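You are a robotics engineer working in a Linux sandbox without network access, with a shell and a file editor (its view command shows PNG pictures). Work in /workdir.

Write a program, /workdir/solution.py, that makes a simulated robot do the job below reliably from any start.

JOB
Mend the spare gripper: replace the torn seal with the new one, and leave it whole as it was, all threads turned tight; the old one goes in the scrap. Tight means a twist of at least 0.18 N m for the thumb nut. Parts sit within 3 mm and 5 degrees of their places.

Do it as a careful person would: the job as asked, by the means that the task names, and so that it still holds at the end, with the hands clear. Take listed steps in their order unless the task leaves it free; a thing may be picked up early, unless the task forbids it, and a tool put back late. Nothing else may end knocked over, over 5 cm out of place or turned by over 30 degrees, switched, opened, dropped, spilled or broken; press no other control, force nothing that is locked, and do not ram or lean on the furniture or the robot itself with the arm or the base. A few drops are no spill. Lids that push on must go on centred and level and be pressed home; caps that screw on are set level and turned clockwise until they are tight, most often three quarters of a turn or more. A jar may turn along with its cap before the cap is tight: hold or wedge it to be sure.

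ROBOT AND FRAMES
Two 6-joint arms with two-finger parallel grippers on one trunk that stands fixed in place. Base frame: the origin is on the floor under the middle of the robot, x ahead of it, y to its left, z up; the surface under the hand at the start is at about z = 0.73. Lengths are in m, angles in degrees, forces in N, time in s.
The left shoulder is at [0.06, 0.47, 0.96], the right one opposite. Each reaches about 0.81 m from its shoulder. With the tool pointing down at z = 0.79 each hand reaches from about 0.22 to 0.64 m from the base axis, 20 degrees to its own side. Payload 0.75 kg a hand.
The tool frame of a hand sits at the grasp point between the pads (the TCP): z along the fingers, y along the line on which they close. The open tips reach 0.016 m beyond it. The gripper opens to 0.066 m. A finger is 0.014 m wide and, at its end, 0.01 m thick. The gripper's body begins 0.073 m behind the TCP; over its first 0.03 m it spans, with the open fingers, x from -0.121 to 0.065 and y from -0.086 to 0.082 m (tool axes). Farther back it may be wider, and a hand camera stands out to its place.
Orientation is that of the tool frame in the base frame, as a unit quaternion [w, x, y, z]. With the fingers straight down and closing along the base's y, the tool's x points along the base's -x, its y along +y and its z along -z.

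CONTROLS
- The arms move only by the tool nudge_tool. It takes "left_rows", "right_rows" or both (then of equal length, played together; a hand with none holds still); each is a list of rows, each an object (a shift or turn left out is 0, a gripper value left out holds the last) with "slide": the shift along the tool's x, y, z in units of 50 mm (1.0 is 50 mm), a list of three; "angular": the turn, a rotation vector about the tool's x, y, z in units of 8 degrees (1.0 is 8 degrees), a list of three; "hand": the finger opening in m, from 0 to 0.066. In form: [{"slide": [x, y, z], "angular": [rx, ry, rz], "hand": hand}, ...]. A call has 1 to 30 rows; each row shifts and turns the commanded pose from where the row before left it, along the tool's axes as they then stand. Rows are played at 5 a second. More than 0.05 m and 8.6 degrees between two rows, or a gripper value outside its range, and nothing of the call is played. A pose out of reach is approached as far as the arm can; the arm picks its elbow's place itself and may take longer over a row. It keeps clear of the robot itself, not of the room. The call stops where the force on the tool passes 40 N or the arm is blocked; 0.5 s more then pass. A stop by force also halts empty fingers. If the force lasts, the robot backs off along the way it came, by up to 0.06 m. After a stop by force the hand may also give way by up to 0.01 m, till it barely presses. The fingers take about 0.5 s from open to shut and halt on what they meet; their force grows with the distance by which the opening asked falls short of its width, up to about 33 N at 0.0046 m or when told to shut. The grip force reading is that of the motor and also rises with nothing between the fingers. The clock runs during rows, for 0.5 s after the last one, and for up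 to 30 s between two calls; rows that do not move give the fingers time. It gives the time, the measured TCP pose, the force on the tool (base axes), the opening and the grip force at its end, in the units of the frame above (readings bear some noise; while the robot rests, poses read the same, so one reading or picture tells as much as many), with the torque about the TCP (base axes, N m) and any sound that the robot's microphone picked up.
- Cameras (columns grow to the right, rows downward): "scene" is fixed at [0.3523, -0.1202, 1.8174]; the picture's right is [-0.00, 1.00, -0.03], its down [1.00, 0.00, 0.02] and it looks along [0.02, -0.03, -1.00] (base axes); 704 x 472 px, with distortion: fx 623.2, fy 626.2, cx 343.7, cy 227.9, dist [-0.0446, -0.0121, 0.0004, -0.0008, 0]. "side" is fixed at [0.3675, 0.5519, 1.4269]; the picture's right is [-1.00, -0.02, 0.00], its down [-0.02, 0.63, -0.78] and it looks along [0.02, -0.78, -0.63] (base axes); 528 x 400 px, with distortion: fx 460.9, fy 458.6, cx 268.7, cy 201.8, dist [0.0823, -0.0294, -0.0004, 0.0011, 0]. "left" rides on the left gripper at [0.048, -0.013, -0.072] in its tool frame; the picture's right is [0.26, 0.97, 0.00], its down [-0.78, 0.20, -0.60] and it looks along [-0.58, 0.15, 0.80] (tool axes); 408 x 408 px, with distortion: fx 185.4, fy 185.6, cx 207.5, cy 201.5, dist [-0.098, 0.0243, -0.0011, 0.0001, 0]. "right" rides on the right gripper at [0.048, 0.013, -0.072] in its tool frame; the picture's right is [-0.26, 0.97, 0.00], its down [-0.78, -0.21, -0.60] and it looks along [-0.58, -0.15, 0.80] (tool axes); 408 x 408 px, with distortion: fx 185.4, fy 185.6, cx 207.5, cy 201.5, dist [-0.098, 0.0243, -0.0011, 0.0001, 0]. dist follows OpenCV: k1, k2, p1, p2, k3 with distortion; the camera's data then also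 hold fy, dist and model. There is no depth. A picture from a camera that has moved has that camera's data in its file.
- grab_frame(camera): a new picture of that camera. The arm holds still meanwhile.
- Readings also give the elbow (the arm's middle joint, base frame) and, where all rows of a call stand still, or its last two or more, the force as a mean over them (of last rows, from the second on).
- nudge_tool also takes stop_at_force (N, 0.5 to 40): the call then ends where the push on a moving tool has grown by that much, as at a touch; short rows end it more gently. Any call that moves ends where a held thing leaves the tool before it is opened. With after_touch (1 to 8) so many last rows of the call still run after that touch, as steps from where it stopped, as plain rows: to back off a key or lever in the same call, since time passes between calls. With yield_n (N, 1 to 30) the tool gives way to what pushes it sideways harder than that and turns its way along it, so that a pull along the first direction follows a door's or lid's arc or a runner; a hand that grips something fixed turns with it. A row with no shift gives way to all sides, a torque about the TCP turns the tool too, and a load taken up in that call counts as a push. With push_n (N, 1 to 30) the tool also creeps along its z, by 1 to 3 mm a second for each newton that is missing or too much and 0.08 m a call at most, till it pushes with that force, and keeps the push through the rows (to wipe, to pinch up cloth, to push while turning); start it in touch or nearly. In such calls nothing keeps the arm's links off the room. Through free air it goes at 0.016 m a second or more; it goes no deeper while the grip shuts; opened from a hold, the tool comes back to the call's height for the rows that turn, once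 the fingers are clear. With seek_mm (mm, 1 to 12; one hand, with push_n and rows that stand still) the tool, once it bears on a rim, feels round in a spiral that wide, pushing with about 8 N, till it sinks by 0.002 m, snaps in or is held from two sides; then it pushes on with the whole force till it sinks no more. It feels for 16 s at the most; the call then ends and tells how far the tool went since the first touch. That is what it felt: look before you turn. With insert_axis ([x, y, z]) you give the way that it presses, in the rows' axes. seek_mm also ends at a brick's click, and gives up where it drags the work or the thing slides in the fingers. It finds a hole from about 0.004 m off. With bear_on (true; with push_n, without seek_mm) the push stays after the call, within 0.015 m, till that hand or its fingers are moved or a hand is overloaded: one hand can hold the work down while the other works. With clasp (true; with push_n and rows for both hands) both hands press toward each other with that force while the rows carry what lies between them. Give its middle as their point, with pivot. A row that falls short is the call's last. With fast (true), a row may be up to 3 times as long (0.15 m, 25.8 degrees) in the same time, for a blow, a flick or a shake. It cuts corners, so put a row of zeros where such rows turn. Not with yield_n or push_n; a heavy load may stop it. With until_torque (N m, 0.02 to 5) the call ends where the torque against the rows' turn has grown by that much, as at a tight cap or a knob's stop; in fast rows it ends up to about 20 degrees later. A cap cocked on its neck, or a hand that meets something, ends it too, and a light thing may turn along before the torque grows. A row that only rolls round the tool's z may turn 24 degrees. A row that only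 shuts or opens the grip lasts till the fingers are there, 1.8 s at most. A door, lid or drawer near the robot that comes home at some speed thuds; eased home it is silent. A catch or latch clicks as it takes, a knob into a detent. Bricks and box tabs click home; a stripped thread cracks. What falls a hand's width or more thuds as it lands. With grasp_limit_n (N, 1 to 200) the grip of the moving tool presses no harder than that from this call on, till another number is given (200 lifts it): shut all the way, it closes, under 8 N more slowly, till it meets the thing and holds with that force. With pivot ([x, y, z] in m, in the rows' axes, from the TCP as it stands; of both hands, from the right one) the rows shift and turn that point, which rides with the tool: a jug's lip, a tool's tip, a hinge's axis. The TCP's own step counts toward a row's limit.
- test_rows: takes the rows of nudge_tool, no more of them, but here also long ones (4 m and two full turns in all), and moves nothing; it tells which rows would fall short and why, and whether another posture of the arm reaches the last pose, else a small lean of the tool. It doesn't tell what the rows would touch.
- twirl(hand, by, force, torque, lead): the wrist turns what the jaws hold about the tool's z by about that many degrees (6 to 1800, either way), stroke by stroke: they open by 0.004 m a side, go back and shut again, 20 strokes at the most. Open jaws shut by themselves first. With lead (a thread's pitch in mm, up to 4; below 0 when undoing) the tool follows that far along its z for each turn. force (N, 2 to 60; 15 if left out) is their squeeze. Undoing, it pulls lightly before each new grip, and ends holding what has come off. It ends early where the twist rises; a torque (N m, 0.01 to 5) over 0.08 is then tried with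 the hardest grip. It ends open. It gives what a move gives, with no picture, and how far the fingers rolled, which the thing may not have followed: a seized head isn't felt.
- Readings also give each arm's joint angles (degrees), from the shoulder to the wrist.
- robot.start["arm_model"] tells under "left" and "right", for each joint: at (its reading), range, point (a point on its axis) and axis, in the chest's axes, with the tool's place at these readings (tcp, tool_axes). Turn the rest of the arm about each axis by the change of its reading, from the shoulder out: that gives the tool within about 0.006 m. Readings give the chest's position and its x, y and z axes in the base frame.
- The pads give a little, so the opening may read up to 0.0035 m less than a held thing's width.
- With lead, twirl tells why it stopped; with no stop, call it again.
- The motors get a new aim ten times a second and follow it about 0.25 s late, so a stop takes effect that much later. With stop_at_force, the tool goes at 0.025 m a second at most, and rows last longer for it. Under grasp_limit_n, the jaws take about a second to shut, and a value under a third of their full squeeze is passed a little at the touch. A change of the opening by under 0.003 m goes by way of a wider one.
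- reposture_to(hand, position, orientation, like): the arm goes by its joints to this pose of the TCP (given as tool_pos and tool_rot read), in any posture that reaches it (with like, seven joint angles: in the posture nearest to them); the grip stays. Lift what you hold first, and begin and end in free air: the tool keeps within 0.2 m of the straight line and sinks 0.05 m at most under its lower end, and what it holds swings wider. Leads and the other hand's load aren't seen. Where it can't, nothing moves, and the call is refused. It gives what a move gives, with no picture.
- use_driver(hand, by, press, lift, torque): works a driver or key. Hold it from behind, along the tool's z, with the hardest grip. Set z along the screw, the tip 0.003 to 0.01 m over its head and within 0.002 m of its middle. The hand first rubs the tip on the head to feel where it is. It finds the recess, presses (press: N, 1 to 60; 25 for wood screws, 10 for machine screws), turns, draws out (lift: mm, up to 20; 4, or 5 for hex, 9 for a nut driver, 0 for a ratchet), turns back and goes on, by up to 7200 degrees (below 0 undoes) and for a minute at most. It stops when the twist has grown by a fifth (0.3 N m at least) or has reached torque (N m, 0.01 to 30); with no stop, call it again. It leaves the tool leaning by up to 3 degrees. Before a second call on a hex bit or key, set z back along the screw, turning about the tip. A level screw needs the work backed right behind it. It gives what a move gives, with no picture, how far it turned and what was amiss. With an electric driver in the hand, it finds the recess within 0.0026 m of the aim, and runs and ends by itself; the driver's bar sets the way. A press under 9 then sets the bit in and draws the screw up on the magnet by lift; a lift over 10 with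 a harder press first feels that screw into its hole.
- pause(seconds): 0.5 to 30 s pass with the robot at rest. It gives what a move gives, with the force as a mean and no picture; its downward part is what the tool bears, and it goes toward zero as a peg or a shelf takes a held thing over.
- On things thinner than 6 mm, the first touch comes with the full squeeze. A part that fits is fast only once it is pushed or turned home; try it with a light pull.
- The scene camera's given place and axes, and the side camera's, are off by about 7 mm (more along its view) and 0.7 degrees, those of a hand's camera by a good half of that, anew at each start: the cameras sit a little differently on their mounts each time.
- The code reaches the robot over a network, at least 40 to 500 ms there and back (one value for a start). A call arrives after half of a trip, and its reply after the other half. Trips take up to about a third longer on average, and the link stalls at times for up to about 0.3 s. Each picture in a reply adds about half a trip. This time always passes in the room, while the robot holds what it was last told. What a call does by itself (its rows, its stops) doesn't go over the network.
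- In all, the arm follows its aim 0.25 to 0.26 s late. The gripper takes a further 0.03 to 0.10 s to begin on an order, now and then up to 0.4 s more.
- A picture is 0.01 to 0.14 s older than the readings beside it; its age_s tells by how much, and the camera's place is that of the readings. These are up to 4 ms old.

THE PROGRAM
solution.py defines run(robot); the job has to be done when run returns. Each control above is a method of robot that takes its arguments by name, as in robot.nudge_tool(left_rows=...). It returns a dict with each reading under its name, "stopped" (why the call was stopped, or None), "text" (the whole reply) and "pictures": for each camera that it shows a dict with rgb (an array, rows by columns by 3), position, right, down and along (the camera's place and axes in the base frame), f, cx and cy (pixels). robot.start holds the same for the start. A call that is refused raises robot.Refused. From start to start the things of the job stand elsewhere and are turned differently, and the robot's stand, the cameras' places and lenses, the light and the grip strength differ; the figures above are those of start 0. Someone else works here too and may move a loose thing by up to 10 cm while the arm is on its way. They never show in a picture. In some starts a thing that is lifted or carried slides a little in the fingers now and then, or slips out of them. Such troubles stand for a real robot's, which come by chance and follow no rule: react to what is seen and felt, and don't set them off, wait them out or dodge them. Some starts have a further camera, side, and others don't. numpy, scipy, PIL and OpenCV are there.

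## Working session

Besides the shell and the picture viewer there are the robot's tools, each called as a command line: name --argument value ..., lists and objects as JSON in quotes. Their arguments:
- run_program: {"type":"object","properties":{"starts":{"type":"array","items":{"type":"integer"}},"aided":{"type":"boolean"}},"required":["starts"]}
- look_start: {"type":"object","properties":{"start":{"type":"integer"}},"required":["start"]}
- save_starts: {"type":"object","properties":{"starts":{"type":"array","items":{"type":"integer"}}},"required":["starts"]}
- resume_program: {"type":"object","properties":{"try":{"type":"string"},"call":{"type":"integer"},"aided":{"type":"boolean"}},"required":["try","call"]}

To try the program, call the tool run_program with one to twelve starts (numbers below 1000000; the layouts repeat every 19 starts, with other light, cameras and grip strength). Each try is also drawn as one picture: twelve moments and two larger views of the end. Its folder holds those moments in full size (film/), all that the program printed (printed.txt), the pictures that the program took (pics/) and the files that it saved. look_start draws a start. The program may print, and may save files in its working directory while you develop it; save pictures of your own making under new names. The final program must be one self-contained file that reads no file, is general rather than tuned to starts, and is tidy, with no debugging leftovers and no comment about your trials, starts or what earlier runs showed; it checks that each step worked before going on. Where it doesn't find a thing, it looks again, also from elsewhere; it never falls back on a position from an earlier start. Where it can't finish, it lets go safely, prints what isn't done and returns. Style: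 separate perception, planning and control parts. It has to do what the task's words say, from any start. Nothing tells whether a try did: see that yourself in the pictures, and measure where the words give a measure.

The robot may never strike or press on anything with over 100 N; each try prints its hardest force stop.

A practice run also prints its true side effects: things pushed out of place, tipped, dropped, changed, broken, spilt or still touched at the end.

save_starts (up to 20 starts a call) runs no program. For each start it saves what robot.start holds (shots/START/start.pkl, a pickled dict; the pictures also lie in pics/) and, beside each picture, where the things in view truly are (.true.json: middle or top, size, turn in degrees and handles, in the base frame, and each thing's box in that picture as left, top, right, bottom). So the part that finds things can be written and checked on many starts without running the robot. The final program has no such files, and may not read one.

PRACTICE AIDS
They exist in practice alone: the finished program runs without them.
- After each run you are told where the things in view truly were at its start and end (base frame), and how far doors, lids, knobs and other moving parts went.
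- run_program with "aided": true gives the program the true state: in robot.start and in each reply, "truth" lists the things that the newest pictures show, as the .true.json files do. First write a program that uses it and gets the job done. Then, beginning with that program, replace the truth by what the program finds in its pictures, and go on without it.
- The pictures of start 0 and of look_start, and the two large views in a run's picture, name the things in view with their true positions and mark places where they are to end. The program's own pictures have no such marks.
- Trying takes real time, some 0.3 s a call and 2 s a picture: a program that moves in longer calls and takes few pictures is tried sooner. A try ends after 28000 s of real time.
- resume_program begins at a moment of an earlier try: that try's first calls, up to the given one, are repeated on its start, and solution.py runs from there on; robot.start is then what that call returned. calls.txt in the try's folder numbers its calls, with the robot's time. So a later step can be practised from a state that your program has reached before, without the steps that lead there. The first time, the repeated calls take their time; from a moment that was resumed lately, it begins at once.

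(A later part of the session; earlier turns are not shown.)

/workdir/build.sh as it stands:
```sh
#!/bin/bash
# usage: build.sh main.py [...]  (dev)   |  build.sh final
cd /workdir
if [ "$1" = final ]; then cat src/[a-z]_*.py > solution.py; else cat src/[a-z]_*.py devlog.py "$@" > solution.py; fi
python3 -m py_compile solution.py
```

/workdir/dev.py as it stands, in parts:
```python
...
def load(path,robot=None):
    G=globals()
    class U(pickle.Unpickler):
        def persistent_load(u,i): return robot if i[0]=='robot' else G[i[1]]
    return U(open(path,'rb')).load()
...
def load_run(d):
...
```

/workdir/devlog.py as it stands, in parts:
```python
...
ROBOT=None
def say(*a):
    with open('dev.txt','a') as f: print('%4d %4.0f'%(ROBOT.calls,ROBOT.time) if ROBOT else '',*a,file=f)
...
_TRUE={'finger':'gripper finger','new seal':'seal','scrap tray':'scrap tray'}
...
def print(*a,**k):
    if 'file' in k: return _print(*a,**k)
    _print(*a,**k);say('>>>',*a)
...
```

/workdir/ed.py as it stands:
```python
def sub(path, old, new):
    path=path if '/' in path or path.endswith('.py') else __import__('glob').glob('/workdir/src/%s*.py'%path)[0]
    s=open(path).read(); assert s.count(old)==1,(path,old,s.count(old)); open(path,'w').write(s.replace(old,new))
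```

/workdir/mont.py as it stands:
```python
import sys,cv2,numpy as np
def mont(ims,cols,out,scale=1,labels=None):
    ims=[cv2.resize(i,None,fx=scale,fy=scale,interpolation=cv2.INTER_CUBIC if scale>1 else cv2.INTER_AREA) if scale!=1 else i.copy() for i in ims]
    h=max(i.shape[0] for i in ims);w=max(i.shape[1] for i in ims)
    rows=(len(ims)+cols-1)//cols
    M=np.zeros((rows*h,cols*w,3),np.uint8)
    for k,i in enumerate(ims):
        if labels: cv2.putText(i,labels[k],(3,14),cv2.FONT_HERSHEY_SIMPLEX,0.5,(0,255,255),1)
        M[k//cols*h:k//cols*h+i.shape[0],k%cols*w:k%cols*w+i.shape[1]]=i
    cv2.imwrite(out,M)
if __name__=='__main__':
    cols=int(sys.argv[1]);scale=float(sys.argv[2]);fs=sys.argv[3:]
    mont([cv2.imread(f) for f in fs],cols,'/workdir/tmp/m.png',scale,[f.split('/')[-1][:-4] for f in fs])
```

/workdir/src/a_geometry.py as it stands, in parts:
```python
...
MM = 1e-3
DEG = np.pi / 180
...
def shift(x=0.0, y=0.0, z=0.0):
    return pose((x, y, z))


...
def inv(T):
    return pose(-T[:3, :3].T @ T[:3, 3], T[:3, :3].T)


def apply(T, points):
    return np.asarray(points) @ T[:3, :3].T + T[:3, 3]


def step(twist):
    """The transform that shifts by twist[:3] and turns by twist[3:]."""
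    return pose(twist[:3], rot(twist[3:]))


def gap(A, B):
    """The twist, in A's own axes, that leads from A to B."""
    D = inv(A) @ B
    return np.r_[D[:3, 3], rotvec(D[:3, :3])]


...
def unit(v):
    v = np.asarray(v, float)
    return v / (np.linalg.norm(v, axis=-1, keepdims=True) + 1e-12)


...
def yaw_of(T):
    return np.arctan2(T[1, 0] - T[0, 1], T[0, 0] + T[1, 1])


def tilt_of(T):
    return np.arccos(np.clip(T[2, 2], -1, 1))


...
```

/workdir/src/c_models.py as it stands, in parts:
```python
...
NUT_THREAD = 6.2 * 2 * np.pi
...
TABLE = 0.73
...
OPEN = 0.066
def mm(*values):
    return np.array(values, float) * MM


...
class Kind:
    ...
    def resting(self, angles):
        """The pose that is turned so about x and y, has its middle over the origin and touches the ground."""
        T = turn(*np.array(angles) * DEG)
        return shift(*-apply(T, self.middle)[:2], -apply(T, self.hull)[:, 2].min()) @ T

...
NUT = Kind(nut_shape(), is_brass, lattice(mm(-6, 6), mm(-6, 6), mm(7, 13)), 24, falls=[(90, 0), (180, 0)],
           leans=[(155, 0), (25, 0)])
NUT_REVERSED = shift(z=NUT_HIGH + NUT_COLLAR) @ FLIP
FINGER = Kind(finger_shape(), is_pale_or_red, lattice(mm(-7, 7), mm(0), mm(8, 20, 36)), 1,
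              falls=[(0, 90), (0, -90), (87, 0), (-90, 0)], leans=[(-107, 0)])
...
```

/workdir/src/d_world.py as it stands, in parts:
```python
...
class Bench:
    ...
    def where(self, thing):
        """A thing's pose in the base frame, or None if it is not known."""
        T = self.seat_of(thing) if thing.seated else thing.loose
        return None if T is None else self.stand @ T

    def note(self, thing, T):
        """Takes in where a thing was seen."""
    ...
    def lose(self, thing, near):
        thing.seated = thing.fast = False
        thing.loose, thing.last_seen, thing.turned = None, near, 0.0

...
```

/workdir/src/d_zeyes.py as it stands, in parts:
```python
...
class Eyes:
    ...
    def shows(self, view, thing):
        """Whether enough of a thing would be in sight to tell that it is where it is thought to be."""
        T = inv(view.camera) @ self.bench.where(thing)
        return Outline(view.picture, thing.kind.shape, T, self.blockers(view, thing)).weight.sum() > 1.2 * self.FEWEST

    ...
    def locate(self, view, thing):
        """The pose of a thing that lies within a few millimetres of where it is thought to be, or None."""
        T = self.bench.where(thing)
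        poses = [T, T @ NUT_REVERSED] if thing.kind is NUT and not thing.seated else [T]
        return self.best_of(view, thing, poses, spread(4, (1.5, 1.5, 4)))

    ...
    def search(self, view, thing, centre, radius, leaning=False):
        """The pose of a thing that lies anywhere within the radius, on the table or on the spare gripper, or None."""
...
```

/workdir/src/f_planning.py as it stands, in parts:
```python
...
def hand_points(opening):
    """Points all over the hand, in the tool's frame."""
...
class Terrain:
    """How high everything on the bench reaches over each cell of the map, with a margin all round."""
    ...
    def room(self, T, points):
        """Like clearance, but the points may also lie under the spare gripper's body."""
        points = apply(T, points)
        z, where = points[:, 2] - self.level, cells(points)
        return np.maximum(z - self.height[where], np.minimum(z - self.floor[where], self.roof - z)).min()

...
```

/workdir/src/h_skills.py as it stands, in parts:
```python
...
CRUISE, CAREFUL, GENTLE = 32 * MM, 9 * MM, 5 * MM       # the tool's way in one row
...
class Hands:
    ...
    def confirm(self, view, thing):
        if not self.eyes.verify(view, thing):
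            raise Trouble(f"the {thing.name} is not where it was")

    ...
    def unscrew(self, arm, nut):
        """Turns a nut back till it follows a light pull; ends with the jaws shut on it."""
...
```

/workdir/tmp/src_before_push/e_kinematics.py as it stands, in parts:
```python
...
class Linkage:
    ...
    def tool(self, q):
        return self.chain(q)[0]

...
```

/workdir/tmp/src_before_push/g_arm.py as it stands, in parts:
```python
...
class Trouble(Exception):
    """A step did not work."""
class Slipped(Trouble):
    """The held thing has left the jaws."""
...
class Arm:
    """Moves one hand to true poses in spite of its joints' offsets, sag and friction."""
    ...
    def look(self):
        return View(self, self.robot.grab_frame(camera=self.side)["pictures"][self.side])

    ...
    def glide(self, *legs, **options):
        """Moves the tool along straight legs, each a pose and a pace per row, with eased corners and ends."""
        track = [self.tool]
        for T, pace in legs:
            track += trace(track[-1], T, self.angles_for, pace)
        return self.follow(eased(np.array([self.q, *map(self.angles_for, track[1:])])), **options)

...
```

```bash
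cd /workdir; cp -r src tmp/src_032; cat > e18.py <<'EOF'
from ed import sub
sub('z_job','ATTEMPTS = 12','ATTEMPTS = 24')
sub('c_models','''falls=[(0, 90), (0, -90), (87, 0), (-90, 0)], leans=[(-107, 0)])''','''falls=[(0, 90), (0, -90), (87, 0), (-107, 0)], leans=[(25, 0), (-25, 0), (0, 25), (0, -25)])''')
sub('f_planning','best = mm(0, -3, 42), wide','best = mm(0, -3, 45), wide')
sub('h_skills','''            self.unscrew(arm, thing)
            hold.T = shift(z=arm.tool[2, 3] - self.bench.where(thing)[2, 3] - hold.T[2, 3]) @ hold.T
''','''            resting = self.unscrew(arm, thing)
            hold.T = shift(z=resting[2, 3] - self.bench.where(thing)[2, 3] - hold.T[2, 3]) @ hold.T
''')
sub('h_skills','''"""Turns a nut back till it follows a light pull; ends with the jaws shut on it."""''','''"""Turns a nut back till it follows a light pull; returns the tool's pose from before that pull."""''')
sub('h_skills','''                    return arm.glide((before, GENTLE), free=False)
''','''                    return before
''')
sub('h_skills','''                    if nut.turned > 0.7 * NUT_THREAD:
                        return
                    return self.unscrew(arm, nut)
''','''                    if nut.turned < 0.7 * NUT_THREAD:
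                        arm.glide((self.unscrew(arm, nut), GENTLE), free=False)
                    return
''')
sub('d_zeyes','''        doubt = (25 if kind is NUT else 10) * MM

        def at(level):
            return shift(*sight * (level - lowest) / sight[2]) @ T if abs(level - lowest) < doubt else T
''','''        doubt = (25 if kind is NUT else 10) * MM
        slant = sight[:2] / sight[2] * min(1.0, (np.linalg.norm(sight) * sight[2] / 0.007) ** 2)

        def at(level):
            return shift(*slant * (level - lowest), level - lowest) @ T if abs(level - lowest) < doubt else T
''')
EOF
python3 e18.py; cat > off.py <<'EOF'
"""offline views of a logged run"""
from dev import *
import glob,re,sys
class R: Refused=Exception
class Fixed(View):
    camera=None
def job_of(run,ck): return load('runs/%s/ck_%02d.pkl'%(run,ck),R())[1]
_logs={}
def view_of(run,job,p):
    log=_logs.setdefault(run,None) or _logs.__setitem__(run,load_run('runs/'+run)) or _logs[run]
    f=[list(r['pictures'].values())[0]['file'] for n,k,r in log if n=='grab_frame'][p-1]
    kw=[k for n,k,r in log if n in('locate','search','hold','stand') and k['pic']==p][0]
    arm=[a for a in job.arms if a.side==kw['side']][0];arm.reply={**arm.reply,arm.side+'_gripper_width':kw['width']};arm.held=None
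    d=json.load(open(f+'.json'));d['rgb']=cv2.imread(f+'.png')[:,:,::-1]
    v=Fixed(arm,d);v.camera=kw['camera'];return v
def fp(T): return 'None' if T is None else '(%.1f %.1f %.1f yaw %.0f tilt %.0f)'%(T[0,3]/MM,T[1,3]/MM,(T[2,3]-TABLE)/MM,yaw_of(T)/DEG,tilt_of(T)/DEG)
EOF
cat > t30.py <<'EOF'
from off import *
run='033_start17';job=job_of(run,3);b=job.bench;e=job.hands.eyes
print(fp(b.where(b.tray)))
for p in (14,20,21,22,23,24):
    v=view_of(run,job,p);print(p,e.shows(v,b.tray),fp(e.locate(v,b.tray)),fp(e.search(v,b.tray,b.where(b.tray)[:3,3],.03)))
for run,ck,ps,c in (('033_start5',11,(77,),(.317,-.13,.73)),('033_start15',10,(64,69,73,77,83),(.34,-.12,.73))):
  job=job_of(run,ck);b=job.bench;e=job.hands.eyes
  f=[f for f in b.fingers if not f.seated and (f.loose is None or tilt_of(f.loose)>.1)][0];b.lose(f,np.array(c))
  for p in ps:
    v=view_of(run,job,p);print(run,p,*[(fp(T),None if T is None else apply(T,FINGER.middle)/MM) for T in(e.search(v,f,np.array(c),.12,l) for l in(0,1))])
EOF
python3 t30.py
```

```text
(357.6 -270.0 -5.4 yaw 52 tilt 0)
14 True (357.8 -273.7 -5.7 yaw 53 tilt 0) None
20 True (350.0 -287.6 -12.0 yaw 51 tilt 0) (349.9 -287.5 -12.0 yaw 51 tilt 0)
21 True None (351.5 -284.5 -3.5 yaw 50 tilt 0)
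22 True (351.3 -282.2 -4.2 yaw 50 tilt 0) (351.3 -282.2 -4.2 yaw 50 tilt 0)
23 True None (350.4 -284.9 -3.1 yaw 50 tilt 0)
24 True None (354.8 -285.1 -3.6 yaw 50 tilt 0)
033_start5 77 ('(275.4 -136.6 18.7 yaw -82 tilt 106)', array([ 313.19, -130.87,  739.53])) ('(275.3 -136.6 18.5 yaw -83 tilt 105)', array([ 313.17, -130.88,  739.7 ]))
033_start15 64 ('(365.8 -112.0 4.4 yaw 2 tilt 0)', array([ 365.85, -113.44,  773.7 ])) ('(348.6 -112.8 4.7 yaw 1 tilt 26)', array([ 365.59, -113.84,  770.06]))
033_start15 69 ('None', None) ('(349.7 -112.7 4.4 yaw 0 tilt 24)', array([ 365.93, -114.04,  770.17]))
033_start15 73 ('(333.2 -124.3 12.7 yaw -3 tilt 89)', array([ 372.45, -125.26,  743.28])) ('(348.2 -122.9 4.4 yaw 6 tilt 24)', array([ 364.41, -122.45,  770.18]))
033_start15 77 ('(350.1 -90.8 18.9 yaw 21 tilt 107)', array([337.87, -54.96, 738.53])) ('(350.0 -90.9 19.2 yaw 21 tilt 108)', array([337.84, -55.01, 738.68]))
033_start15 83 ('(294.2 -205.7 7.0 yaw -9 tilt 105)', array([ 293.64, -167.44,  728.05])) ('(294.4 -205.8 6.4 yaw -9 tilt 104)', array([ 293.66, -167.4 ,  727.95]))
```

```bash
cd /workdir; cat > e19.py <<'EOF'
from ed import sub
sub('d_zeyes','''        poses = [T, T @ NUT_REVERSED] if thing.kind is NUT and not thing.seated else [T]
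''','''        from_above = unit(view.camera[:3, 3] - T[:3, 3])[2] > 0.5
        poses = [T, T @ NUT_REVERSED] if thing.kind is NUT and not thing.seated and from_above else [T]
''')
sub('d_zeyes','''    def check_hold(self, view):
''','''    def sight_tray(self, view):
        """Notes more exactly where the tray stands, if the picture was taken near it."""
        tray = self.bench.tray
        T = self.bench.where(tray)
        if T is not None and np.linalg.norm((view.camera - T)[:2, 3]) < 0.2:
            T = self.search(view, tray, T[:3, 3], 0.03)
            if T is not None:
                self.bench.note(tray, T)

    def check_hold(self, view):
''')
sub('h_skills','''            for leaning in (False, True) if view else ():
                T = self.eyes.search(view, thing, target, radius, leaning)
''','''            if view is None:
                continue
            self.eyes.sight_tray(view)
            for leaning in (False, True)[len(thing.tried) > 1:]:
                T = self.eyes.search(view, thing, target, radius, leaning)
''')
sub('h_skills','''        self.confirm(arm.look(), thing)
        moved = gap(plan.place, self.bench.where(thing))
        if np.linalg.norm(moved[:3]) > 9 * MM or np.linalg.norm(moved[3:]) > 9 * DEG:
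            raise Trouble(f"the {thing.name} lies otherwise than planned")
        T = plan.place @ step(moved) @ inv(plan.place) @ plan.tool
''','''        view = arm.look()
        if not thing.seated:
            self.eyes.sight_tray(view)
        self.confirm(view, thing)
        T = adjusted(self.bench, plan)
        if T is None:
            raise Trouble(f"the {thing.name} lies otherwise than planned")
''')
sub('f_planning','''def reserve_spots(''','''def adjusted(bench, plan):
    """The plan's grasp on the thing as it is now seen to lie; None if that differs much, or leaves the hand no room."""
    thing = plan.hold.thing
    moved, T = gap(plan.place, bench.where(thing)), bench.where(thing) @ inv(plan.place) @ plan.tool
    if np.linalg.norm(moved[:3]) > 9 * MM or np.linalg.norm(moved[3:]) > 9 * DEG:
        return None
    level = shift(z=plan.tool[2, 3] - T[2, 3]) @ T
    cramped = Terrain(bench, thing, 1 * MM).room(level, hand_points(plan.hold.grasp.opening)) < -4 * MM
    return None if cramped and not thing.seated else T


def reserve_spots(''')
sub('z_job','''        T = bench.where(bench.seal)
''','''        for view in views:
            if view.arm is worker:
                eyes.sight_tray(view)
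        T = bench.where(bench.seal)
''')
EOF
python3 e19.py
cat > x_monkey.py <<'EOF'

import random as _random
RATE={'thumb nut':.022,'finger':.003,'cover plate':.008,'new seal':.008,'torn seal':.008}
_send=Arm.send
_rng=_random.Random()
def _send_drop(s,rows,**o):
    if s.held and len(rows)>3 and DROPS[0]<4:
        for k in range(1,len(rows)-2):
            if _rng.random()<RATE[s.held.thing.name]:
                held=s.held
                stopped=_send(s,rows[:k-1],**o) if k>30 else None
                if stopped: return stopped
                s.held=None;DROPS[0]+=1
                stopped=_send(s,[*rows[k-1 if k>30 else 0:k],(rows[k][0],min(OPEN,s.width+.008)),*rows[k+1:k+2]])
                s.held=held
                if stopped: return stopped
                at=s.tool@held.T;vv=s.tool[:3,:3]@rows[k][0][:3]/.2
                _send(s,[(np.zeros(6),None)]*4)
                ROBOT.grab_frame(camera='scene')
                name=_TRUE.get(held.thing.name,held.thing.name)
                say('  !! MONKEY dropped',held.thing.name,'at',fp(at),'v',vv,'now',[(np.round(np.array(t['centre'])*1e3-(0,0,730)).tolist(),t.get('tilt')) for t in ROBOT.truth if t['name']==name and 'centre' in t])
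                raise Slipped(f"the {held.thing.name} slipped out of the jaws")
    return _send(s,rows,**o)
DROPS=[0]
Arm.send=_send_drop
EOF
./build.sh x_monkey.py
```

```text
(no output)
```

run_program --starts '[20,22,25,27,28,30,33,55]' --aided true

```text
start 20: the program ran to its end; ended at 1190 s after 459 calls; force stops 0; side effects: none; picture: runs/034_start20/film.png
truly, at the start (base frame, m): seal middle [0.413, 0.12, 0.749], turned -93.0 degrees; cover plate middle [0.414, -0.13, 0.856], turned -90.0 degrees; thumb nut middle [0.414, -0.067, 0.869], turned -90.0 degrees; gripper finger middle [0.414, -0.107, 0.901], turned -90.0 degrees; thumb nut middle [0.414, -0.193, 0.869], turned -90.0 degrees; gripper finger middle [0.414, -0.153, 0.901], turned 90.0 degrees; torn seal middle [0.414, -0.13, 0.847], turned -90.0 degrees; scrap top [0.504, -0.4, 0.733], turned -90.0 degrees; seal block middle [0.413, 0.12, 0.737], turned -93.0 degrees; scrap tray middle [0.504, -0.4, 0.745], turned -90.0 degrees; leaflet middle [0.7, -0.045, 0.863], turned -93.0 degrees
truly, at the end (base frame, m): seal middle [0.414, -0.129, 0.847], turned -90.0 degrees; cover plate middle [0.414, -0.13, 0.856], turned -91.0 degrees; thumb nut middle [0.414, -0.067, 0.869], turned -32.0 degrees; gripper finger middle [0.414, -0.107, 0.901], turned -90.0 degrees; thumb nut middle [0.414, -0.193, 0.869], turned 28.0 degrees; gripper finger middle [0.414, -0.153, 0.901], turned 90.0 degrees; torn seal middle [0.505, -0.398, 0.739], turned -89.0 degrees; scrap top [0.501, -0.4, 0.733], turned -90.0 degrees; scrap tray middle [0.501, -0.4, 0.745], turned -90.0 degrees; seal block middle [0.412, 0.12, 0.737], turned -93.0 degrees
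trying again: the thumb nut slipped out of the jaws
trying again: the new seal slipped out of the jaws
trying again: the cover plate slipped out of the jaws
trying again: the cover plate slipped out of the jaws
trying again: the thumb nut does not go on

start 22: the program ran to its end; ended at 1198 s after 352 calls; force stops 0; side effects: gr scrap was pushed out of place; picture: runs/034_start22/film.png
truly, at the start (base frame, m): seal middle [0.303, 0.013, 0.749], turned -54.0 degrees; cover plate middle [0.364, -0.18, 0.856], turned -90.0 degrees; thumb nut middle [0.364, -0.117, 0.869], turned -90.0 degrees; gripper finger middle [0.364, -0.157, 0.901], turned -90.0 degrees; thumb nut middle [0.364, -0.243, 0.869], turned -90.0 degrees; gripper finger middle [0.364, -0.203, 0.901], turned 90.0 degrees; torn seal middle [0.364, -0.18, 0.847], turned -90.0 degrees; scrap top [0.454, -0.45, 0.733], turned -90.0 degrees; garnish board middle [0.299, 0.485, 0.803], turned 0.0 degrees; garnish board middle [0.299, 0.44, 0.803], turned 0.0 degrees; garnish board middle [0.299, 0.395, 0.803], turned 0.0 degrees; beaker middle [0.464, 0.495, 0.771], turned 90.0 degrees; beaker middle [0.464, 0.395, 0.771], turned 90.0 degrees; board block middle [0.299, 0.44, 0.743], turned -90.0 degrees; scrap tray middle [0.454, -0.45, 0.745], turned -90.0 degrees; leaflet middle [0.646, -0.166, 0.863], turned -95.0 degrees
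truly, at the end (base frame, m): seal middle [0.303, 0.013, 0.749], turned -54.0 degrees; cover plate middle [0.31, -0.373, 0.734], turned -75.0 degrees; thumb nut middle [0.341, -0.495, 0.738], turned 139.0 degrees; gripper finger middle [0.469, -0.268, 0.769], turned 120.0 degrees; thumb nut middle [0.572, -0.495, 0.738], turned -96.0 degrees; gripper finger middle [0.497, -0.164, 0.769], turned 90.0 degrees; torn seal middle [0.389, -0.385, 0.76], turned -91.0 degrees; scrap top [0.44, -0.4, 0.733], turned -91.0 degrees; garnish board middle [0.299, 0.395, 0.803], turned 0.0 degrees; garnish board middle [0.299, 0.44, 0.803], turned 0.0 degrees; garnish board middle [0.299, 0.485, 0.803], turned 0.0 degrees; board block middle [0.299, 0.44, 0.743], turned -90.0 degrees; beaker middle [0.464, 0.395, 0.771], turned 90.0 degrees; scrap tray middle [0.44, -0.4, 0.745], turned -91.0 degrees; beaker middle [0.464, 0.495, 0.771], turned 90.0 degrees
trying again: the thumb nut slipped out of the jaws
trying again: the thumb nut slipped out of the jaws
trying again: the torn seal slipped out of the jaws
trying again: the torn seal is not where it was
trying again: the torn seal is not where it was
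trying again: the torn seal is not where it was
trying again: the torn seal is not where it was
trying again: the torn seal is not where it was
trying again: the torn seal is not where it was
trying again: the torn seal is not where it was
stopped: the torn seal could not be brought to the tray
not done: torn seal to the tray
not done: new seal to the seat
not done: cover plate to the seat
not done: thumb nut to the seat
not done: thumb nut to the seat
not done: finger to the seat
not done: finger to the seat

start 25: the program ran to its end; ended at 1050 s after 454 calls; force stops 0; side effects: none; picture: runs/034_start25/film.png
truly, at the start (base frame, m): seal middle [0.378, 0.046, 0.749], turned -55.0 degrees; cover plate middle [0.414, -0.13, 0.856], turned -90.0 degrees; thumb nut middle [0.414, -0.067, 0.869], turned -90.0 degrees; gripper finger middle [0.414, -0.107, 0.901], turned -90.0 degrees; thumb nut middle [0.414, -0.193, 0.869], turned -90.0 degrees; gripper finger middle [0.414, -0.153, 0.901], turned 90.0 degrees; torn seal middle [0.414, -0.13, 0.847], turned -90.0 degrees; scrap top [0.504, -0.4, 0.733], turned -90.0 degrees; garnish board middle [0.349, 0.535, 0.803], turned 0.0 degrees; garnish board middle [0.349, 0.49, 0.803], turned 0.0 degrees; beaker middle [0.514, 0.545, 0.771], turned 90.0 degrees; garnish board middle [0.349, 0.445, 0.803], turned 0.0 degrees; board block middle [0.349, 0.49, 0.743], turned -90.0 degrees; beaker middle [0.514, 0.445, 0.771], turned 90.0 degrees; leaflet middle [0.713, 0.79, 0.863], turned -90.0 degrees; cup peg middle [0.324, 1.014, 0.795], turned -90.0 degrees
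truly, at the end (base frame, m): seal middle [0.414, -0.129, 0.847], turned -90.0 degrees; cover plate middle [0.414, -0.129, 0.856], turned -90.0 degrees; thumb nut middle [0.414, -0.067, 0.869], turned -10.0 degrees; gripper finger middle [0.414, -0.107, 0.901], turned -89.0 degrees; thumb nut middle [0.414, -0.193, 0.869], turned -57.0 degrees; gripper finger middle [0.414, -0.153, 0.901], turned 90.0 degrees; torn seal middle [0.505, -0.398, 0.739], turned -90.0 degrees; scrap top [0.504, -0.4, 0.733], turned -90.0 degrees; garnish board middle [0.349, 0.445, 0.803], turned 0.0 degrees; garnish board middle [0.349, 0.49, 0.803], turned 0.0 degrees; garnish board middle [0.349, 0.535, 0.803], turned 0.0 degrees; board block middle [0.349, 0.49, 0.743], turned -90.0 degrees; beaker middle [0.514, 0.445, 0.771], turned 90.0 degrees; scrap tray middle [0.504, -0.4, 0.745], turned -90.0 degrees; beaker middle [0.514, 0.545, 0.771], turned 90.0 degrees; seal block middle [0.379, 0.046, 0.737], turned -55.0 degrees
trying again: the thumb nut slipped out of the jaws
trying again: the new seal slipped out of the jaws
trying again: the new seal slipped out of the jaws
trying again: the cover plate slipped out of the jaws

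start 27: the program ran to its end; ended at 1001 s after 405 calls; force stops 0; side effects: none; picture: runs/034_start27/film.png
truly, at the start (base frame, m): seal middle [0.448, 0.038, 0.749], turned -63.0 degrees; cover plate middle [0.414, -0.13, 0.856], turned -90.0 degrees; thumb nut middle [0.414, -0.067, 0.869], turned -90.0 degrees; gripper finger middle [0.414, -0.107, 0.901], turned -90.0 degrees; thumb nut middle [0.414, -0.193, 0.869], turned -90.0 degrees; gripper finger middle [0.414, -0.153, 0.901], turned 90.0 degrees; torn seal middle [0.414, -0.13, 0.847], turned -90.0 degrees; scrap top [0.389, -0.281, 0.733], turned -21.0 degrees; seal block middle [0.448, 0.038, 0.737], turned -63.0 degrees; scrap tray middle [0.389, -0.281, 0.745], turned -21.0 degrees; leaflet middle [0.673, -0.024, 0.863], turned -95.0 degrees
truly, at the end (base frame, m): seal middle [0.414, -0.131, 0.847], turned -90.0 degrees; cover plate middle [0.415, -0.13, 0.856], turned -90.0 degrees; thumb nut middle [0.414, -0.067, 0.869], turned 7.0 degrees; gripper finger middle [0.414, -0.107, 0.901], turned -89.0 degrees; thumb nut middle [0.414, -0.193, 0.869], turned -6.0 degrees; gripper finger middle [0.414, -0.153, 0.901], turned 90.0 degrees; torn seal middle [0.401, -0.287, 0.739], turned 159.0 degrees; scrap top [0.389, -0.281, 0.733], turned -21.0 degrees; garnish board middle [0.349, 0.445, 0.803], turned 0.0 degrees; scrap tray middle [0.389, -0.281, 0.745], turned -21.0 degrees; board block middle [0.349, 0.49, 0.743], turned -90.0 degrees; beaker middle [0.514, 0.445, 0.771], turned 90.0 degrees
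trying again: the thumb nut slipped out of the jaws
trying again: the cover plate slipped out of the jaws
trying again: the torn seal slipped out of the jaws
trying again: the new seal slipped out of the jaws
trying again: the new seal slipped out of the jaws

start 28: the program ran to its end; ended at 856 s after 324 calls; force stops 0; side effects: none; picture: runs/034_start28/film.png
truly, at the start (base frame, m): seal middle [0.362, 0.076, 0.749], turned -78.0 degrees; cover plate middle [0.414, -0.13, 0.856], turned -90.0 degrees; thumb nut middle [0.414, -0.067, 0.869], turned -90.0 degrees; gripper finger middle [0.414, -0.107, 0.901], turned -90.0 degrees; thumb nut middle [0.414, -0.193, 0.869], turned -90.0 degrees; gripper finger middle [0.414, -0.153, 0.901], turned 90.0 degrees; torn seal middle [0.414, -0.13, 0.847], turned -90.0 degrees; scrap top [0.504, -0.4, 0.733], turned -90.0 degrees; seal block middle [0.362, 0.076, 0.737], turned -78.0 degrees; scrap tray middle [0.504, -0.4, 0.745], turned -90.0 degrees; leaflet middle [0.668, -0.014, 0.863], turned -93.0 degrees
truly, at the end (base frame, m): seal middle [0.415, -0.129, 0.847], turned -90.0 degrees; cover plate middle [0.415, -0.129, 0.856], turned -90.0 degrees; thumb nut middle [0.55, -0.175, 0.742], turned -173.0 degrees; gripper finger middle [0.387, -0.501, 0.769], turned -150.0 degrees; thumb nut middle [0.533, -0.26, 0.738], turned 110.0 degrees; gripper finger middle [0.296, -0.166, 0.769], turned 90.0 degrees; torn seal middle [0.507, -0.401, 0.739], turned -91.0 degrees; scrap top [0.508, -0.399, 0.733], turned -90.0 degrees; garnish board middle [0.349, 0.445, 0.803], turned 0.0 degrees; garnish board middle [0.349, 0.49, 0.803], turned 0.0 degrees; garnish board middle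 [0.349, 0.535, 0.803], turned 0.0 degrees; beaker middle [0.514, 0.445, 0.771], turned 90.0 degrees; scrap tray middle [0.508, -0.399, 0.745], turned -90.0 degrees; beaker middle [0.514, 0.545, 0.771], turned 90.0 degrees; seal block middle [0.362, 0.075, 0.737], turned -78.0 degrees
trying again: the thumb nut slipped out of the jaws
trying again: the thumb nut slipped out of the jaws
trying again: the jaws did not close well on the thumb nut
trying again: the cover plate slipped out of the jaws
trying again: the torn seal slipped out of the jaws
trying again: the new seal slipped out of the jaws
trying again: there is no way to take the thumb nut
trying again: there is no way to take the thumb nut
trying again: there is no way to take the thumb nut
trying again: there is no way to take the thumb nut
trying again: there is no way to take the thumb nut
trying again: there is no way to take the thumb nut
trying again: there is no way to take the thumb nut
trying again: there is no way to take the thumb nut
trying again: there is no way to take the thumb nut
trying again: there is no way to take the thumb nut
trying again: there is no way to take the thumb nut
trying again: there is no way to take the thumb nut
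trying again: there is no way to take the thumb nut
trying again: there is no way to take the thumb nut
trying again: there is no way to take the thumb nut
trying again: there is no way to take the thumb nut
trying again: there is no way to take the thumb nut
trying again: there is no way to take the thumb nut
trying again: there is no way to take the thumb nut
trying again: there is no way to take the thumb nut
trying again: there is no way to take the thumb nut
trying again: there is no way to take the thumb nut
trying again: there is no way to take the thumb nut
trying again: there is no way to take the thumb nut
stopped: the thumb nut could not be brought to the seat
not done: thumb nut to the seat
not done: thumb nut to the seat
not done: finger to the seat
not done: finger to the seat

start 30: the program ran to its end; ended at 1256 s after 503 calls; force stops 0; side effects: none; picture: runs/034_start30/film.png
truly, at the start (base frame, m): seal middle [0.324, 0.02, 0.749], turned -110.0 degrees; cover plate middle [0.364, -0.13, 0.856], turned -90.0 degrees; thumb nut middle [0.364, -0.067, 0.869], turned -90.0 degrees; gripper finger middle [0.364, -0.107, 0.901], turned -90.0 degrees; thumb nut middle [0.364, -0.193, 0.869], turned -90.0 degrees; gripper finger middle [0.364, -0.153, 0.901], turned 90.0 degrees; torn seal middle [0.364, -0.13, 0.847], turned -90.0 degrees; scrap top [0.454, -0.4, 0.733], turned -90.0 degrees; seal block middle [0.324, 0.02, 0.737], turned -110.0 degrees; scrap tray middle [0.454, -0.4, 0.745], turned -90.0 degrees; leaflet middle [0.636, -0.017, 0.863], turned -83.0 degrees
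truly, at the end (base frame, m): seal middle [0.364, -0.13, 0.847], turned -90.0 degrees; cover plate middle [0.363, -0.13, 0.856], turned -90.0 degrees; thumb nut middle [0.364, -0.067, 0.869], turned -164.0 degrees; gripper finger middle [0.675, -0.294, 0.742], turned -151.0 degrees; thumb nut middle [0.364, -0.193, 0.869], turned 31.0 degrees; gripper finger middle [0.32, -0.485, 0.769], turned 30.0 degrees; torn seal middle [0.454, -0.402, 0.739], turned -90.0 degrees; scrap top [0.454, -0.4, 0.733], turned -90.0 degrees; garnish board middle [0.299, 0.445, 0.803], turned 0.0 degrees; board block middle [0.299, 0.49, 0.743], turned -90.0 degrees; beaker middle [0.464, 0.445, 0.771], turned 90.0 degrees; scrap tray middle [0.454, -0.4, 0.745], turned -90.0 degrees
trying again: the thumb nut slipped out of the jaws
trying again: the torn seal slipped out of the jaws
trying again: the new seal slipped out of the jaws
trying again: the cover plate slipped out of the jaws
trying again: the finger is not where it was
trying again: the finger is not where it was
trying again: the finger is not where it was
trying again: the jaws did not close well on the finger
trying again: the finger is not where it was
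trying again: the jaws did not close well on the finger
trying again: the finger is not where it was
trying again: the finger is not where it was
trying again: the finger is not where it was
trying again: the jaws did not close well on the finger
trying again: the finger is not where it was
trying again: the finger is not where it was
trying again: the finger is not where it was
trying again: the finger is not where it was
trying again: the finger is not where it was
trying again: the jaws did not close well on the finger
trying again: the finger lies otherwise than planned
trying again: the finger lies otherwise than planned
trying again: the finger lies otherwise than planned
trying again: the jaws did not close well on the finger
trying again: the finger is not where it was
trying again: the finger is not where it was
trying again: the finger is not where it was
trying again: the finger is not where it was
stopped: the finger could not be brought to the seat
not done: finger to the seat
not done: finger to the seat

start 33: the program ran to its end; ended at 1042 s after 437 calls; force stops 0; side effects: none; picture: runs/034_start33/film.png
truly, at the start (base frame, m): seal middle [0.372, 0.09, 0.749], turned -115.0 degrees; cover plate middle [0.414, -0.13, 0.856], turned -90.0 degrees; thumb nut middle [0.414, -0.067, 0.869], turned -90.0 degrees; gripper finger middle [0.414, -0.107, 0.901], turned -90.0 degrees; thumb nut middle [0.414, -0.193, 0.869], turned -90.0 degrees; gripper finger middle [0.414, -0.153, 0.901], turned 90.0 degrees; torn seal middle [0.414, -0.13, 0.847], turned -90.0 degrees; scrap top [0.504, -0.4, 0.733], turned -90.0 degrees; scrap tray middle [0.504, -0.4, 0.745], turned -90.0 degrees; seal block middle [0.372, 0.09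, 0.737], turned -115.0 degrees; leaflet middle [0.708, -0.166, 0.863], turned -86.0 degrees
truly, at the end (base frame, m): seal middle [0.414, -0.131, 0.847], turned -90.0 degrees; cover plate middle [0.414, -0.131, 0.856], turned -91.0 degrees; thumb nut middle [0.414, -0.067, 0.869], turned -20.0 degrees; gripper finger middle [0.414, -0.107, 0.901], turned -89.0 degrees; thumb nut middle [0.414, -0.193, 0.869], turned -95.0 degrees; gripper finger middle [0.414, -0.153, 0.901], turned 91.0 degrees; torn seal middle [0.517, -0.401, 0.739], turned -96.0 degrees; scrap top [0.52, -0.42, 0.733], turned -97.0 degrees; garnish board middle [0.349, 0.445, 0.803], turned 0.0 degrees; garnish board middle [0.349, 0.49, 0.803], turned 0.0 degrees; garnish board middle [0.349, 0.535, 0.803], turned 0.0 degrees; board block middle [0.349, 0.49, 0.743], turned -90.0 degrees; beaker middle [0.514, 0.445, 0.771], turned 90.0 degrees; scrap tray middle [0.52, -0.42, 0.745], turned -97.0 degrees; beaker middle [0.514, 0.545, 0.771], turned 90.0 degrees; seal block middle [0.372, 0.09, 0.737], turned -115.0 degrees
trying again: the cover plate slipped out of the jaws
trying again: the torn seal slipped out of the jaws
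trying again: the thumb nut slipped out of the jaws
trying again: the thumb nut slipped out of the jaws
trying again: the thumb nut is not where it was
trying again: the thumb nut slipped out of the jaws

start 55: the program ran to its end; ended at 1095 s after 416 calls; force stops 0; side effects: none; picture: runs/034_start55/film.png
truly, at the start (base frame, m): seal middle [0.479, 0.078, 0.749], turned -113.0 degrees; cover plate middle [0.414, -0.13, 0.856], turned -90.0 degrees; thumb nut middle [0.414, -0.067, 0.869], turned -90.0 degrees; gripper finger middle [0.414, -0.107, 0.901], turned -90.0 degrees; thumb nut middle [0.414, -0.193, 0.869], turned -90.0 degrees; gripper finger middle [0.414, -0.153, 0.901], turned 90.0 degrees; torn seal middle [0.414, -0.13, 0.847], turned -90.0 degrees; scrap top [0.363, -0.274, 0.733], turned 144.0 degrees; seal block middle [0.479, 0.078, 0.737], turned -113.0 degrees; scrap tray middle [0.363, -0.274, 0.745], turned 144.0 degrees
truly, at the end (base frame, m): seal middle [0.414, -0.129, 0.847], turned -90.0 degrees; cover plate middle [0.415, -0.129, 0.856], turned -90.0 degrees; thumb nut middle [0.414, -0.067, 0.869], turned -31.0 degrees; gripper finger middle [0.414, -0.107, 0.901], turned -89.0 degrees; thumb nut middle [0.414, -0.193, 0.869], turned 15.0 degrees; gripper finger middle [0.414, -0.153, 0.901], turned 91.0 degrees; torn seal middle [0.379, -0.281, 0.739], turned -34.0 degrees; scrap top [0.367, -0.274, 0.733], turned 146.0 degrees; garnish board middle [0.349, 0.445, 0.803], turned 0.0 degrees; garnish board middle [0.349, 0.49, 0.803], turned 0.0 degrees; garnish board middle [0.349, 0.535, 0.803], turned 0.0 degrees; scrap tray middle [0.367, -0.274, 0.745], turned 146.0 degrees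; board block middle [0.349, 0.49, 0.743], turned -90.0 degrees; beaker middle [0.514, 0.445, 0.771], turned 90.0 degrees; beaker middle [0.514, 0.545, 0.771], turned 90.0 degrees
trying again: the thumb nut slipped out of the jaws
trying again: the torn seal slipped out of the jaws
trying again: the new seal slipped out of the jaws
trying again: the thumb nut slipped out of the jaws
```

```bash
cd /workdir && wc -l src/* && cat build.sh && for s in 22 28 30; do echo == $s; grep "MONKEY\|>>>" runs/034_start$s/dev.txt | head -60 | cut -c1-170; done
```

```text
    96 src/a_geometry.py
   400 src/b_vision.py
   176 src/c_models.py
    94 src/d_calibration.py
   183 src/d_world.py
   254 src/d_zeyes.py
    86 src/e_kinematics.py
   425 src/f_planning.py
   107 src/f_rake.py
   219 src/g_arm.py
   305 src/h_skills.py
   146 src/z_job.py
  2491 total
#!/bin/bash
# usage: build.sh main.py [...]  (dev)   |  build.sh final
cd /workdir
if [ "$1" = final ]; then cat src/[a-z]_*.py > solution.py; else cat src/[a-z]_*.py devlog.py "$@" > solution.py; fi
python3 -m py_compile solution.py
== 22
  91  200   !! MONKEY dropped thumb nut at (362.5 -182.2 179.7 yaw -123 tilt 1) v [-0.01 -0.04 -0.  ] now [([362.0, -176.0, 139.0], 0), ([364.0, -243.0, 139.0], 0)]
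  91  200 >>> trying again: the thumb nut slipped out of the jaws
 151  346   !! MONKEY dropped thumb nut at (572.6 -488.9 2.1 yaw -30 tilt 1) v [0. 0. 0.] now [([341.0, -495.0, 8.0], 0), ([569.0, -496.0, 8.0], 0)]
 151  346 >>> trying again: the thumb nut slipped out of the jaws
 174  399   !! MONKEY dropped torn seal at (397.8 -441.8 75.5 yaw 0 tilt 0) v [ 0.   -0.04 -0.03] now [([403.0, -437.0, 29.0], 57)]
 174  399 >>> trying again: the torn seal slipped out of the jaws
 249  727 >>> trying again: the torn seal is not where it was
 262  786 >>> trying again: the torn seal is not where it was
 276  850 >>> trying again: the torn seal is not where it was
 281  879 >>> trying again: the torn seal is not where it was
 315 1028 >>> trying again: the torn seal is not where it was
 347 1172 >>> trying again: the torn seal is not where it was
 351 1192 >>> trying again: the torn seal is not where it was
 351 1192 >>> stopped: the torn seal could not be brought to the tray
 352 1198 >>> not done: torn seal to the tray
 352 1198 >>> not done: new seal to the seat
 352 1198 >>> not done: cover plate to the seat
 352 1198 >>> not done: thumb nut to the seat
 352 1198 >>> not done: thumb nut to the seat
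 352 1198 >>> not done: finger to the seat
 352 1198 >>> not done: finger to the seat
== 28
  82  212   !! MONKEY dropped thumb nut at (470.4 -176.6 146.2 yaw 137 tilt 0) v [ 0.   -0.03 -0.07] now [([550.0, -175.0, 12.0], 90), ([414.0, -193.0, 139.0], 0)]
  82  212 >>> trying again: the thumb nut slipped out of the jaws
 130  325   !! MONKEY dropped thumb nut at (414.7 -189.6 159.4 yaw -73 tilt 0) v [ 0.   -0.    0.03] now [([550.0, -175.0, 12.0], 90), ([414.0, -193.0, 145.0], 0)]
 130  325 >>> trying again: the thumb nut slipped out of the jaws
 149  366 >>> trying again: the jaws did not close well on the thumb nut
 178  434   !! MONKEY dropped cover plate at (330.6 -329.7 3.7 yaw -15 tilt 0) v [ 0.    0.   -0.01] now [([336.0, -330.0, 4.0], 0)]
 178  434 >>> trying again: the cover plate slipped out of the jaws
 190  462 >>> trying again: the torn seal slipped out of the jaws
 226  545   !! MONKEY dropped new seal at (411.0 -128.8 107.6 yaw -0 tilt 0) v [-0.    0.   -0.02] now [([414.0, -131.0, 117.0], 0)]
 226  545 >>> trying again: the new seal slipped out of the jaws
 267  630 >>> trying again: there is no way to take the thumb nut
 271  647 >>> trying again: there is no way to take the thumb nut
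 273  655 >>> trying again: there is no way to take the thumb nut
 277  674 >>> trying again: there is no way to take the thumb nut
 279  683 >>> trying again: there is no way to take the thumb nut
 281  693 >>> trying again: there is no way to take the thumb nut
 283  699 >>> trying again: there is no way to take the thumb nut
 285  705 >>> trying again: there is no way to take the thumb nut
 287  711 >>> trying again: there is no way to take the thumb nut
 289  721 >>> trying again: there is no way to take the thumb nut
 291  727 >>> trying again: there is no way to take the thumb nut
 293  733 >>> trying again: there is no way to take the thumb nut
 295  740 >>> trying again: there is no way to take the thumb nut
 297  746 >>> trying again: there is no way to take the thumb nut
 299  752 >>> trying again: there is no way to take the thumb nut
 301  758 >>> trying again: there is no way to take the thumb nut
 303  764 >>> trying again: there is no way to take the thumb nut
 305  770 >>> trying again: there is no way to take the thumb nut
 309  786 >>> trying again: there is no way to take the thumb nut
 313  805 >>> trying again: there is no way to take the thumb nut
 317  824 >>> trying again: there is no way to take the thumb nut
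 319  832 >>> trying again: there is no way to take the thumb nut
 321  838 >>> trying again: there is no way to take the thumb nut
 323  848 >>> trying again: there is no way to take the thumb nut
 323  848 >>> stopped: the thumb nut could not be brought to the seat
 324  856 >>> not done: thumb nut to the seat
 324  856 >>> not done: thumb nut to the seat
 324  856 >>> not done: finger to the seat
 324  856 >>> not done: finger to the seat
== 30
  89  212   !! MONKEY dropped thumb nut at (495.8 -251.2 120.1 yaw 102 tilt 1) v [ 0.01 -0.04 -0.02] now [([539.0, -236.0, 8.0], 0), ([364.0, -193.0, 139.0], 0)]
  89  212 >>> trying again: the thumb nut slipped out of the jaws
 160  373   !! MONKEY dropped torn seal at (458.9 -397.7 12.3 yaw 0 tilt 0) v [ 0.01  0.   -0.01] now [([454.0, -402.0, 9.0], 0)]
 160  373 >>> trying again: the torn seal slipped out of the jaws
 183  423   !! MONKEY dropped new seal at (372.2 -127.2 136.5 yaw -0 tilt 1) v [ 0.    0.01 -0.  ] now [([364.0, -131.0, 117.0], 0)]
 183  423 >>> trying again: the new seal slipped out of the jaws
 222  498   !! MONKEY dropped cover plate at (369.3 -128.8 136.6 yaw 0 tilt 1) v [-0.  0.  0.] now [([363.0, -131.0, 126.0], 0)]
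 222  498 >>> trying again: the cover plate slipped out of the jaws
 390  921 >>> trying again: the finger is not where it was
 394  935 >>> trying again: the finger is not where it was
 401  967 >>> trying again: the finger is not where it was
 410  991 >>> trying again: the jaws did not close well on the finger
 414  998 >>> trying again: the finger is not where it was
 421 1018 >>> trying again: the jaws did not close well on the finger
 426 1030 >>> trying again: the finger is not where it was
 430 1043 >>> trying again: the finger is not where it was
 434 1057 >>> trying again: the finger is not where it was
 442 1078 >>> trying again: the jaws did not close well on the finger
 447 1094 >>> trying again: the finger is not where it was
 451 1108 >>> trying again: the finger is not where it was
 455 1121 >>> trying again: the finger is not where it was
 459 1134 >>> trying again: the finger is not where it was
 463 1149 >>> trying again: the finger is not where it was
 470 1169 >>> trying again: the jaws did not close well on the finger
 474 1176 >>> trying again: the finger lies otherwise than planned
 477 1185 >>> trying again: the finger lies otherwise than planned
 479 1188 >>> trying again: the finger lies otherwise than planned
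 485 1199 >>> trying again: the jaws did not close well on the finger
 490 1211 >>> trying again: the finger is not where it was
 494 1224 >>> trying again: the finger is not where it was
 498 1237 >>> trying again: the finger is not where it was
 502 1251 >>> trying again: the finger is not where it was
 502 1251 >>> stopped: the finger could not be brought to the seat
 503 1256 >>> not done: finger to the seat
 503 1256 >>> not done: finger to the seat
```

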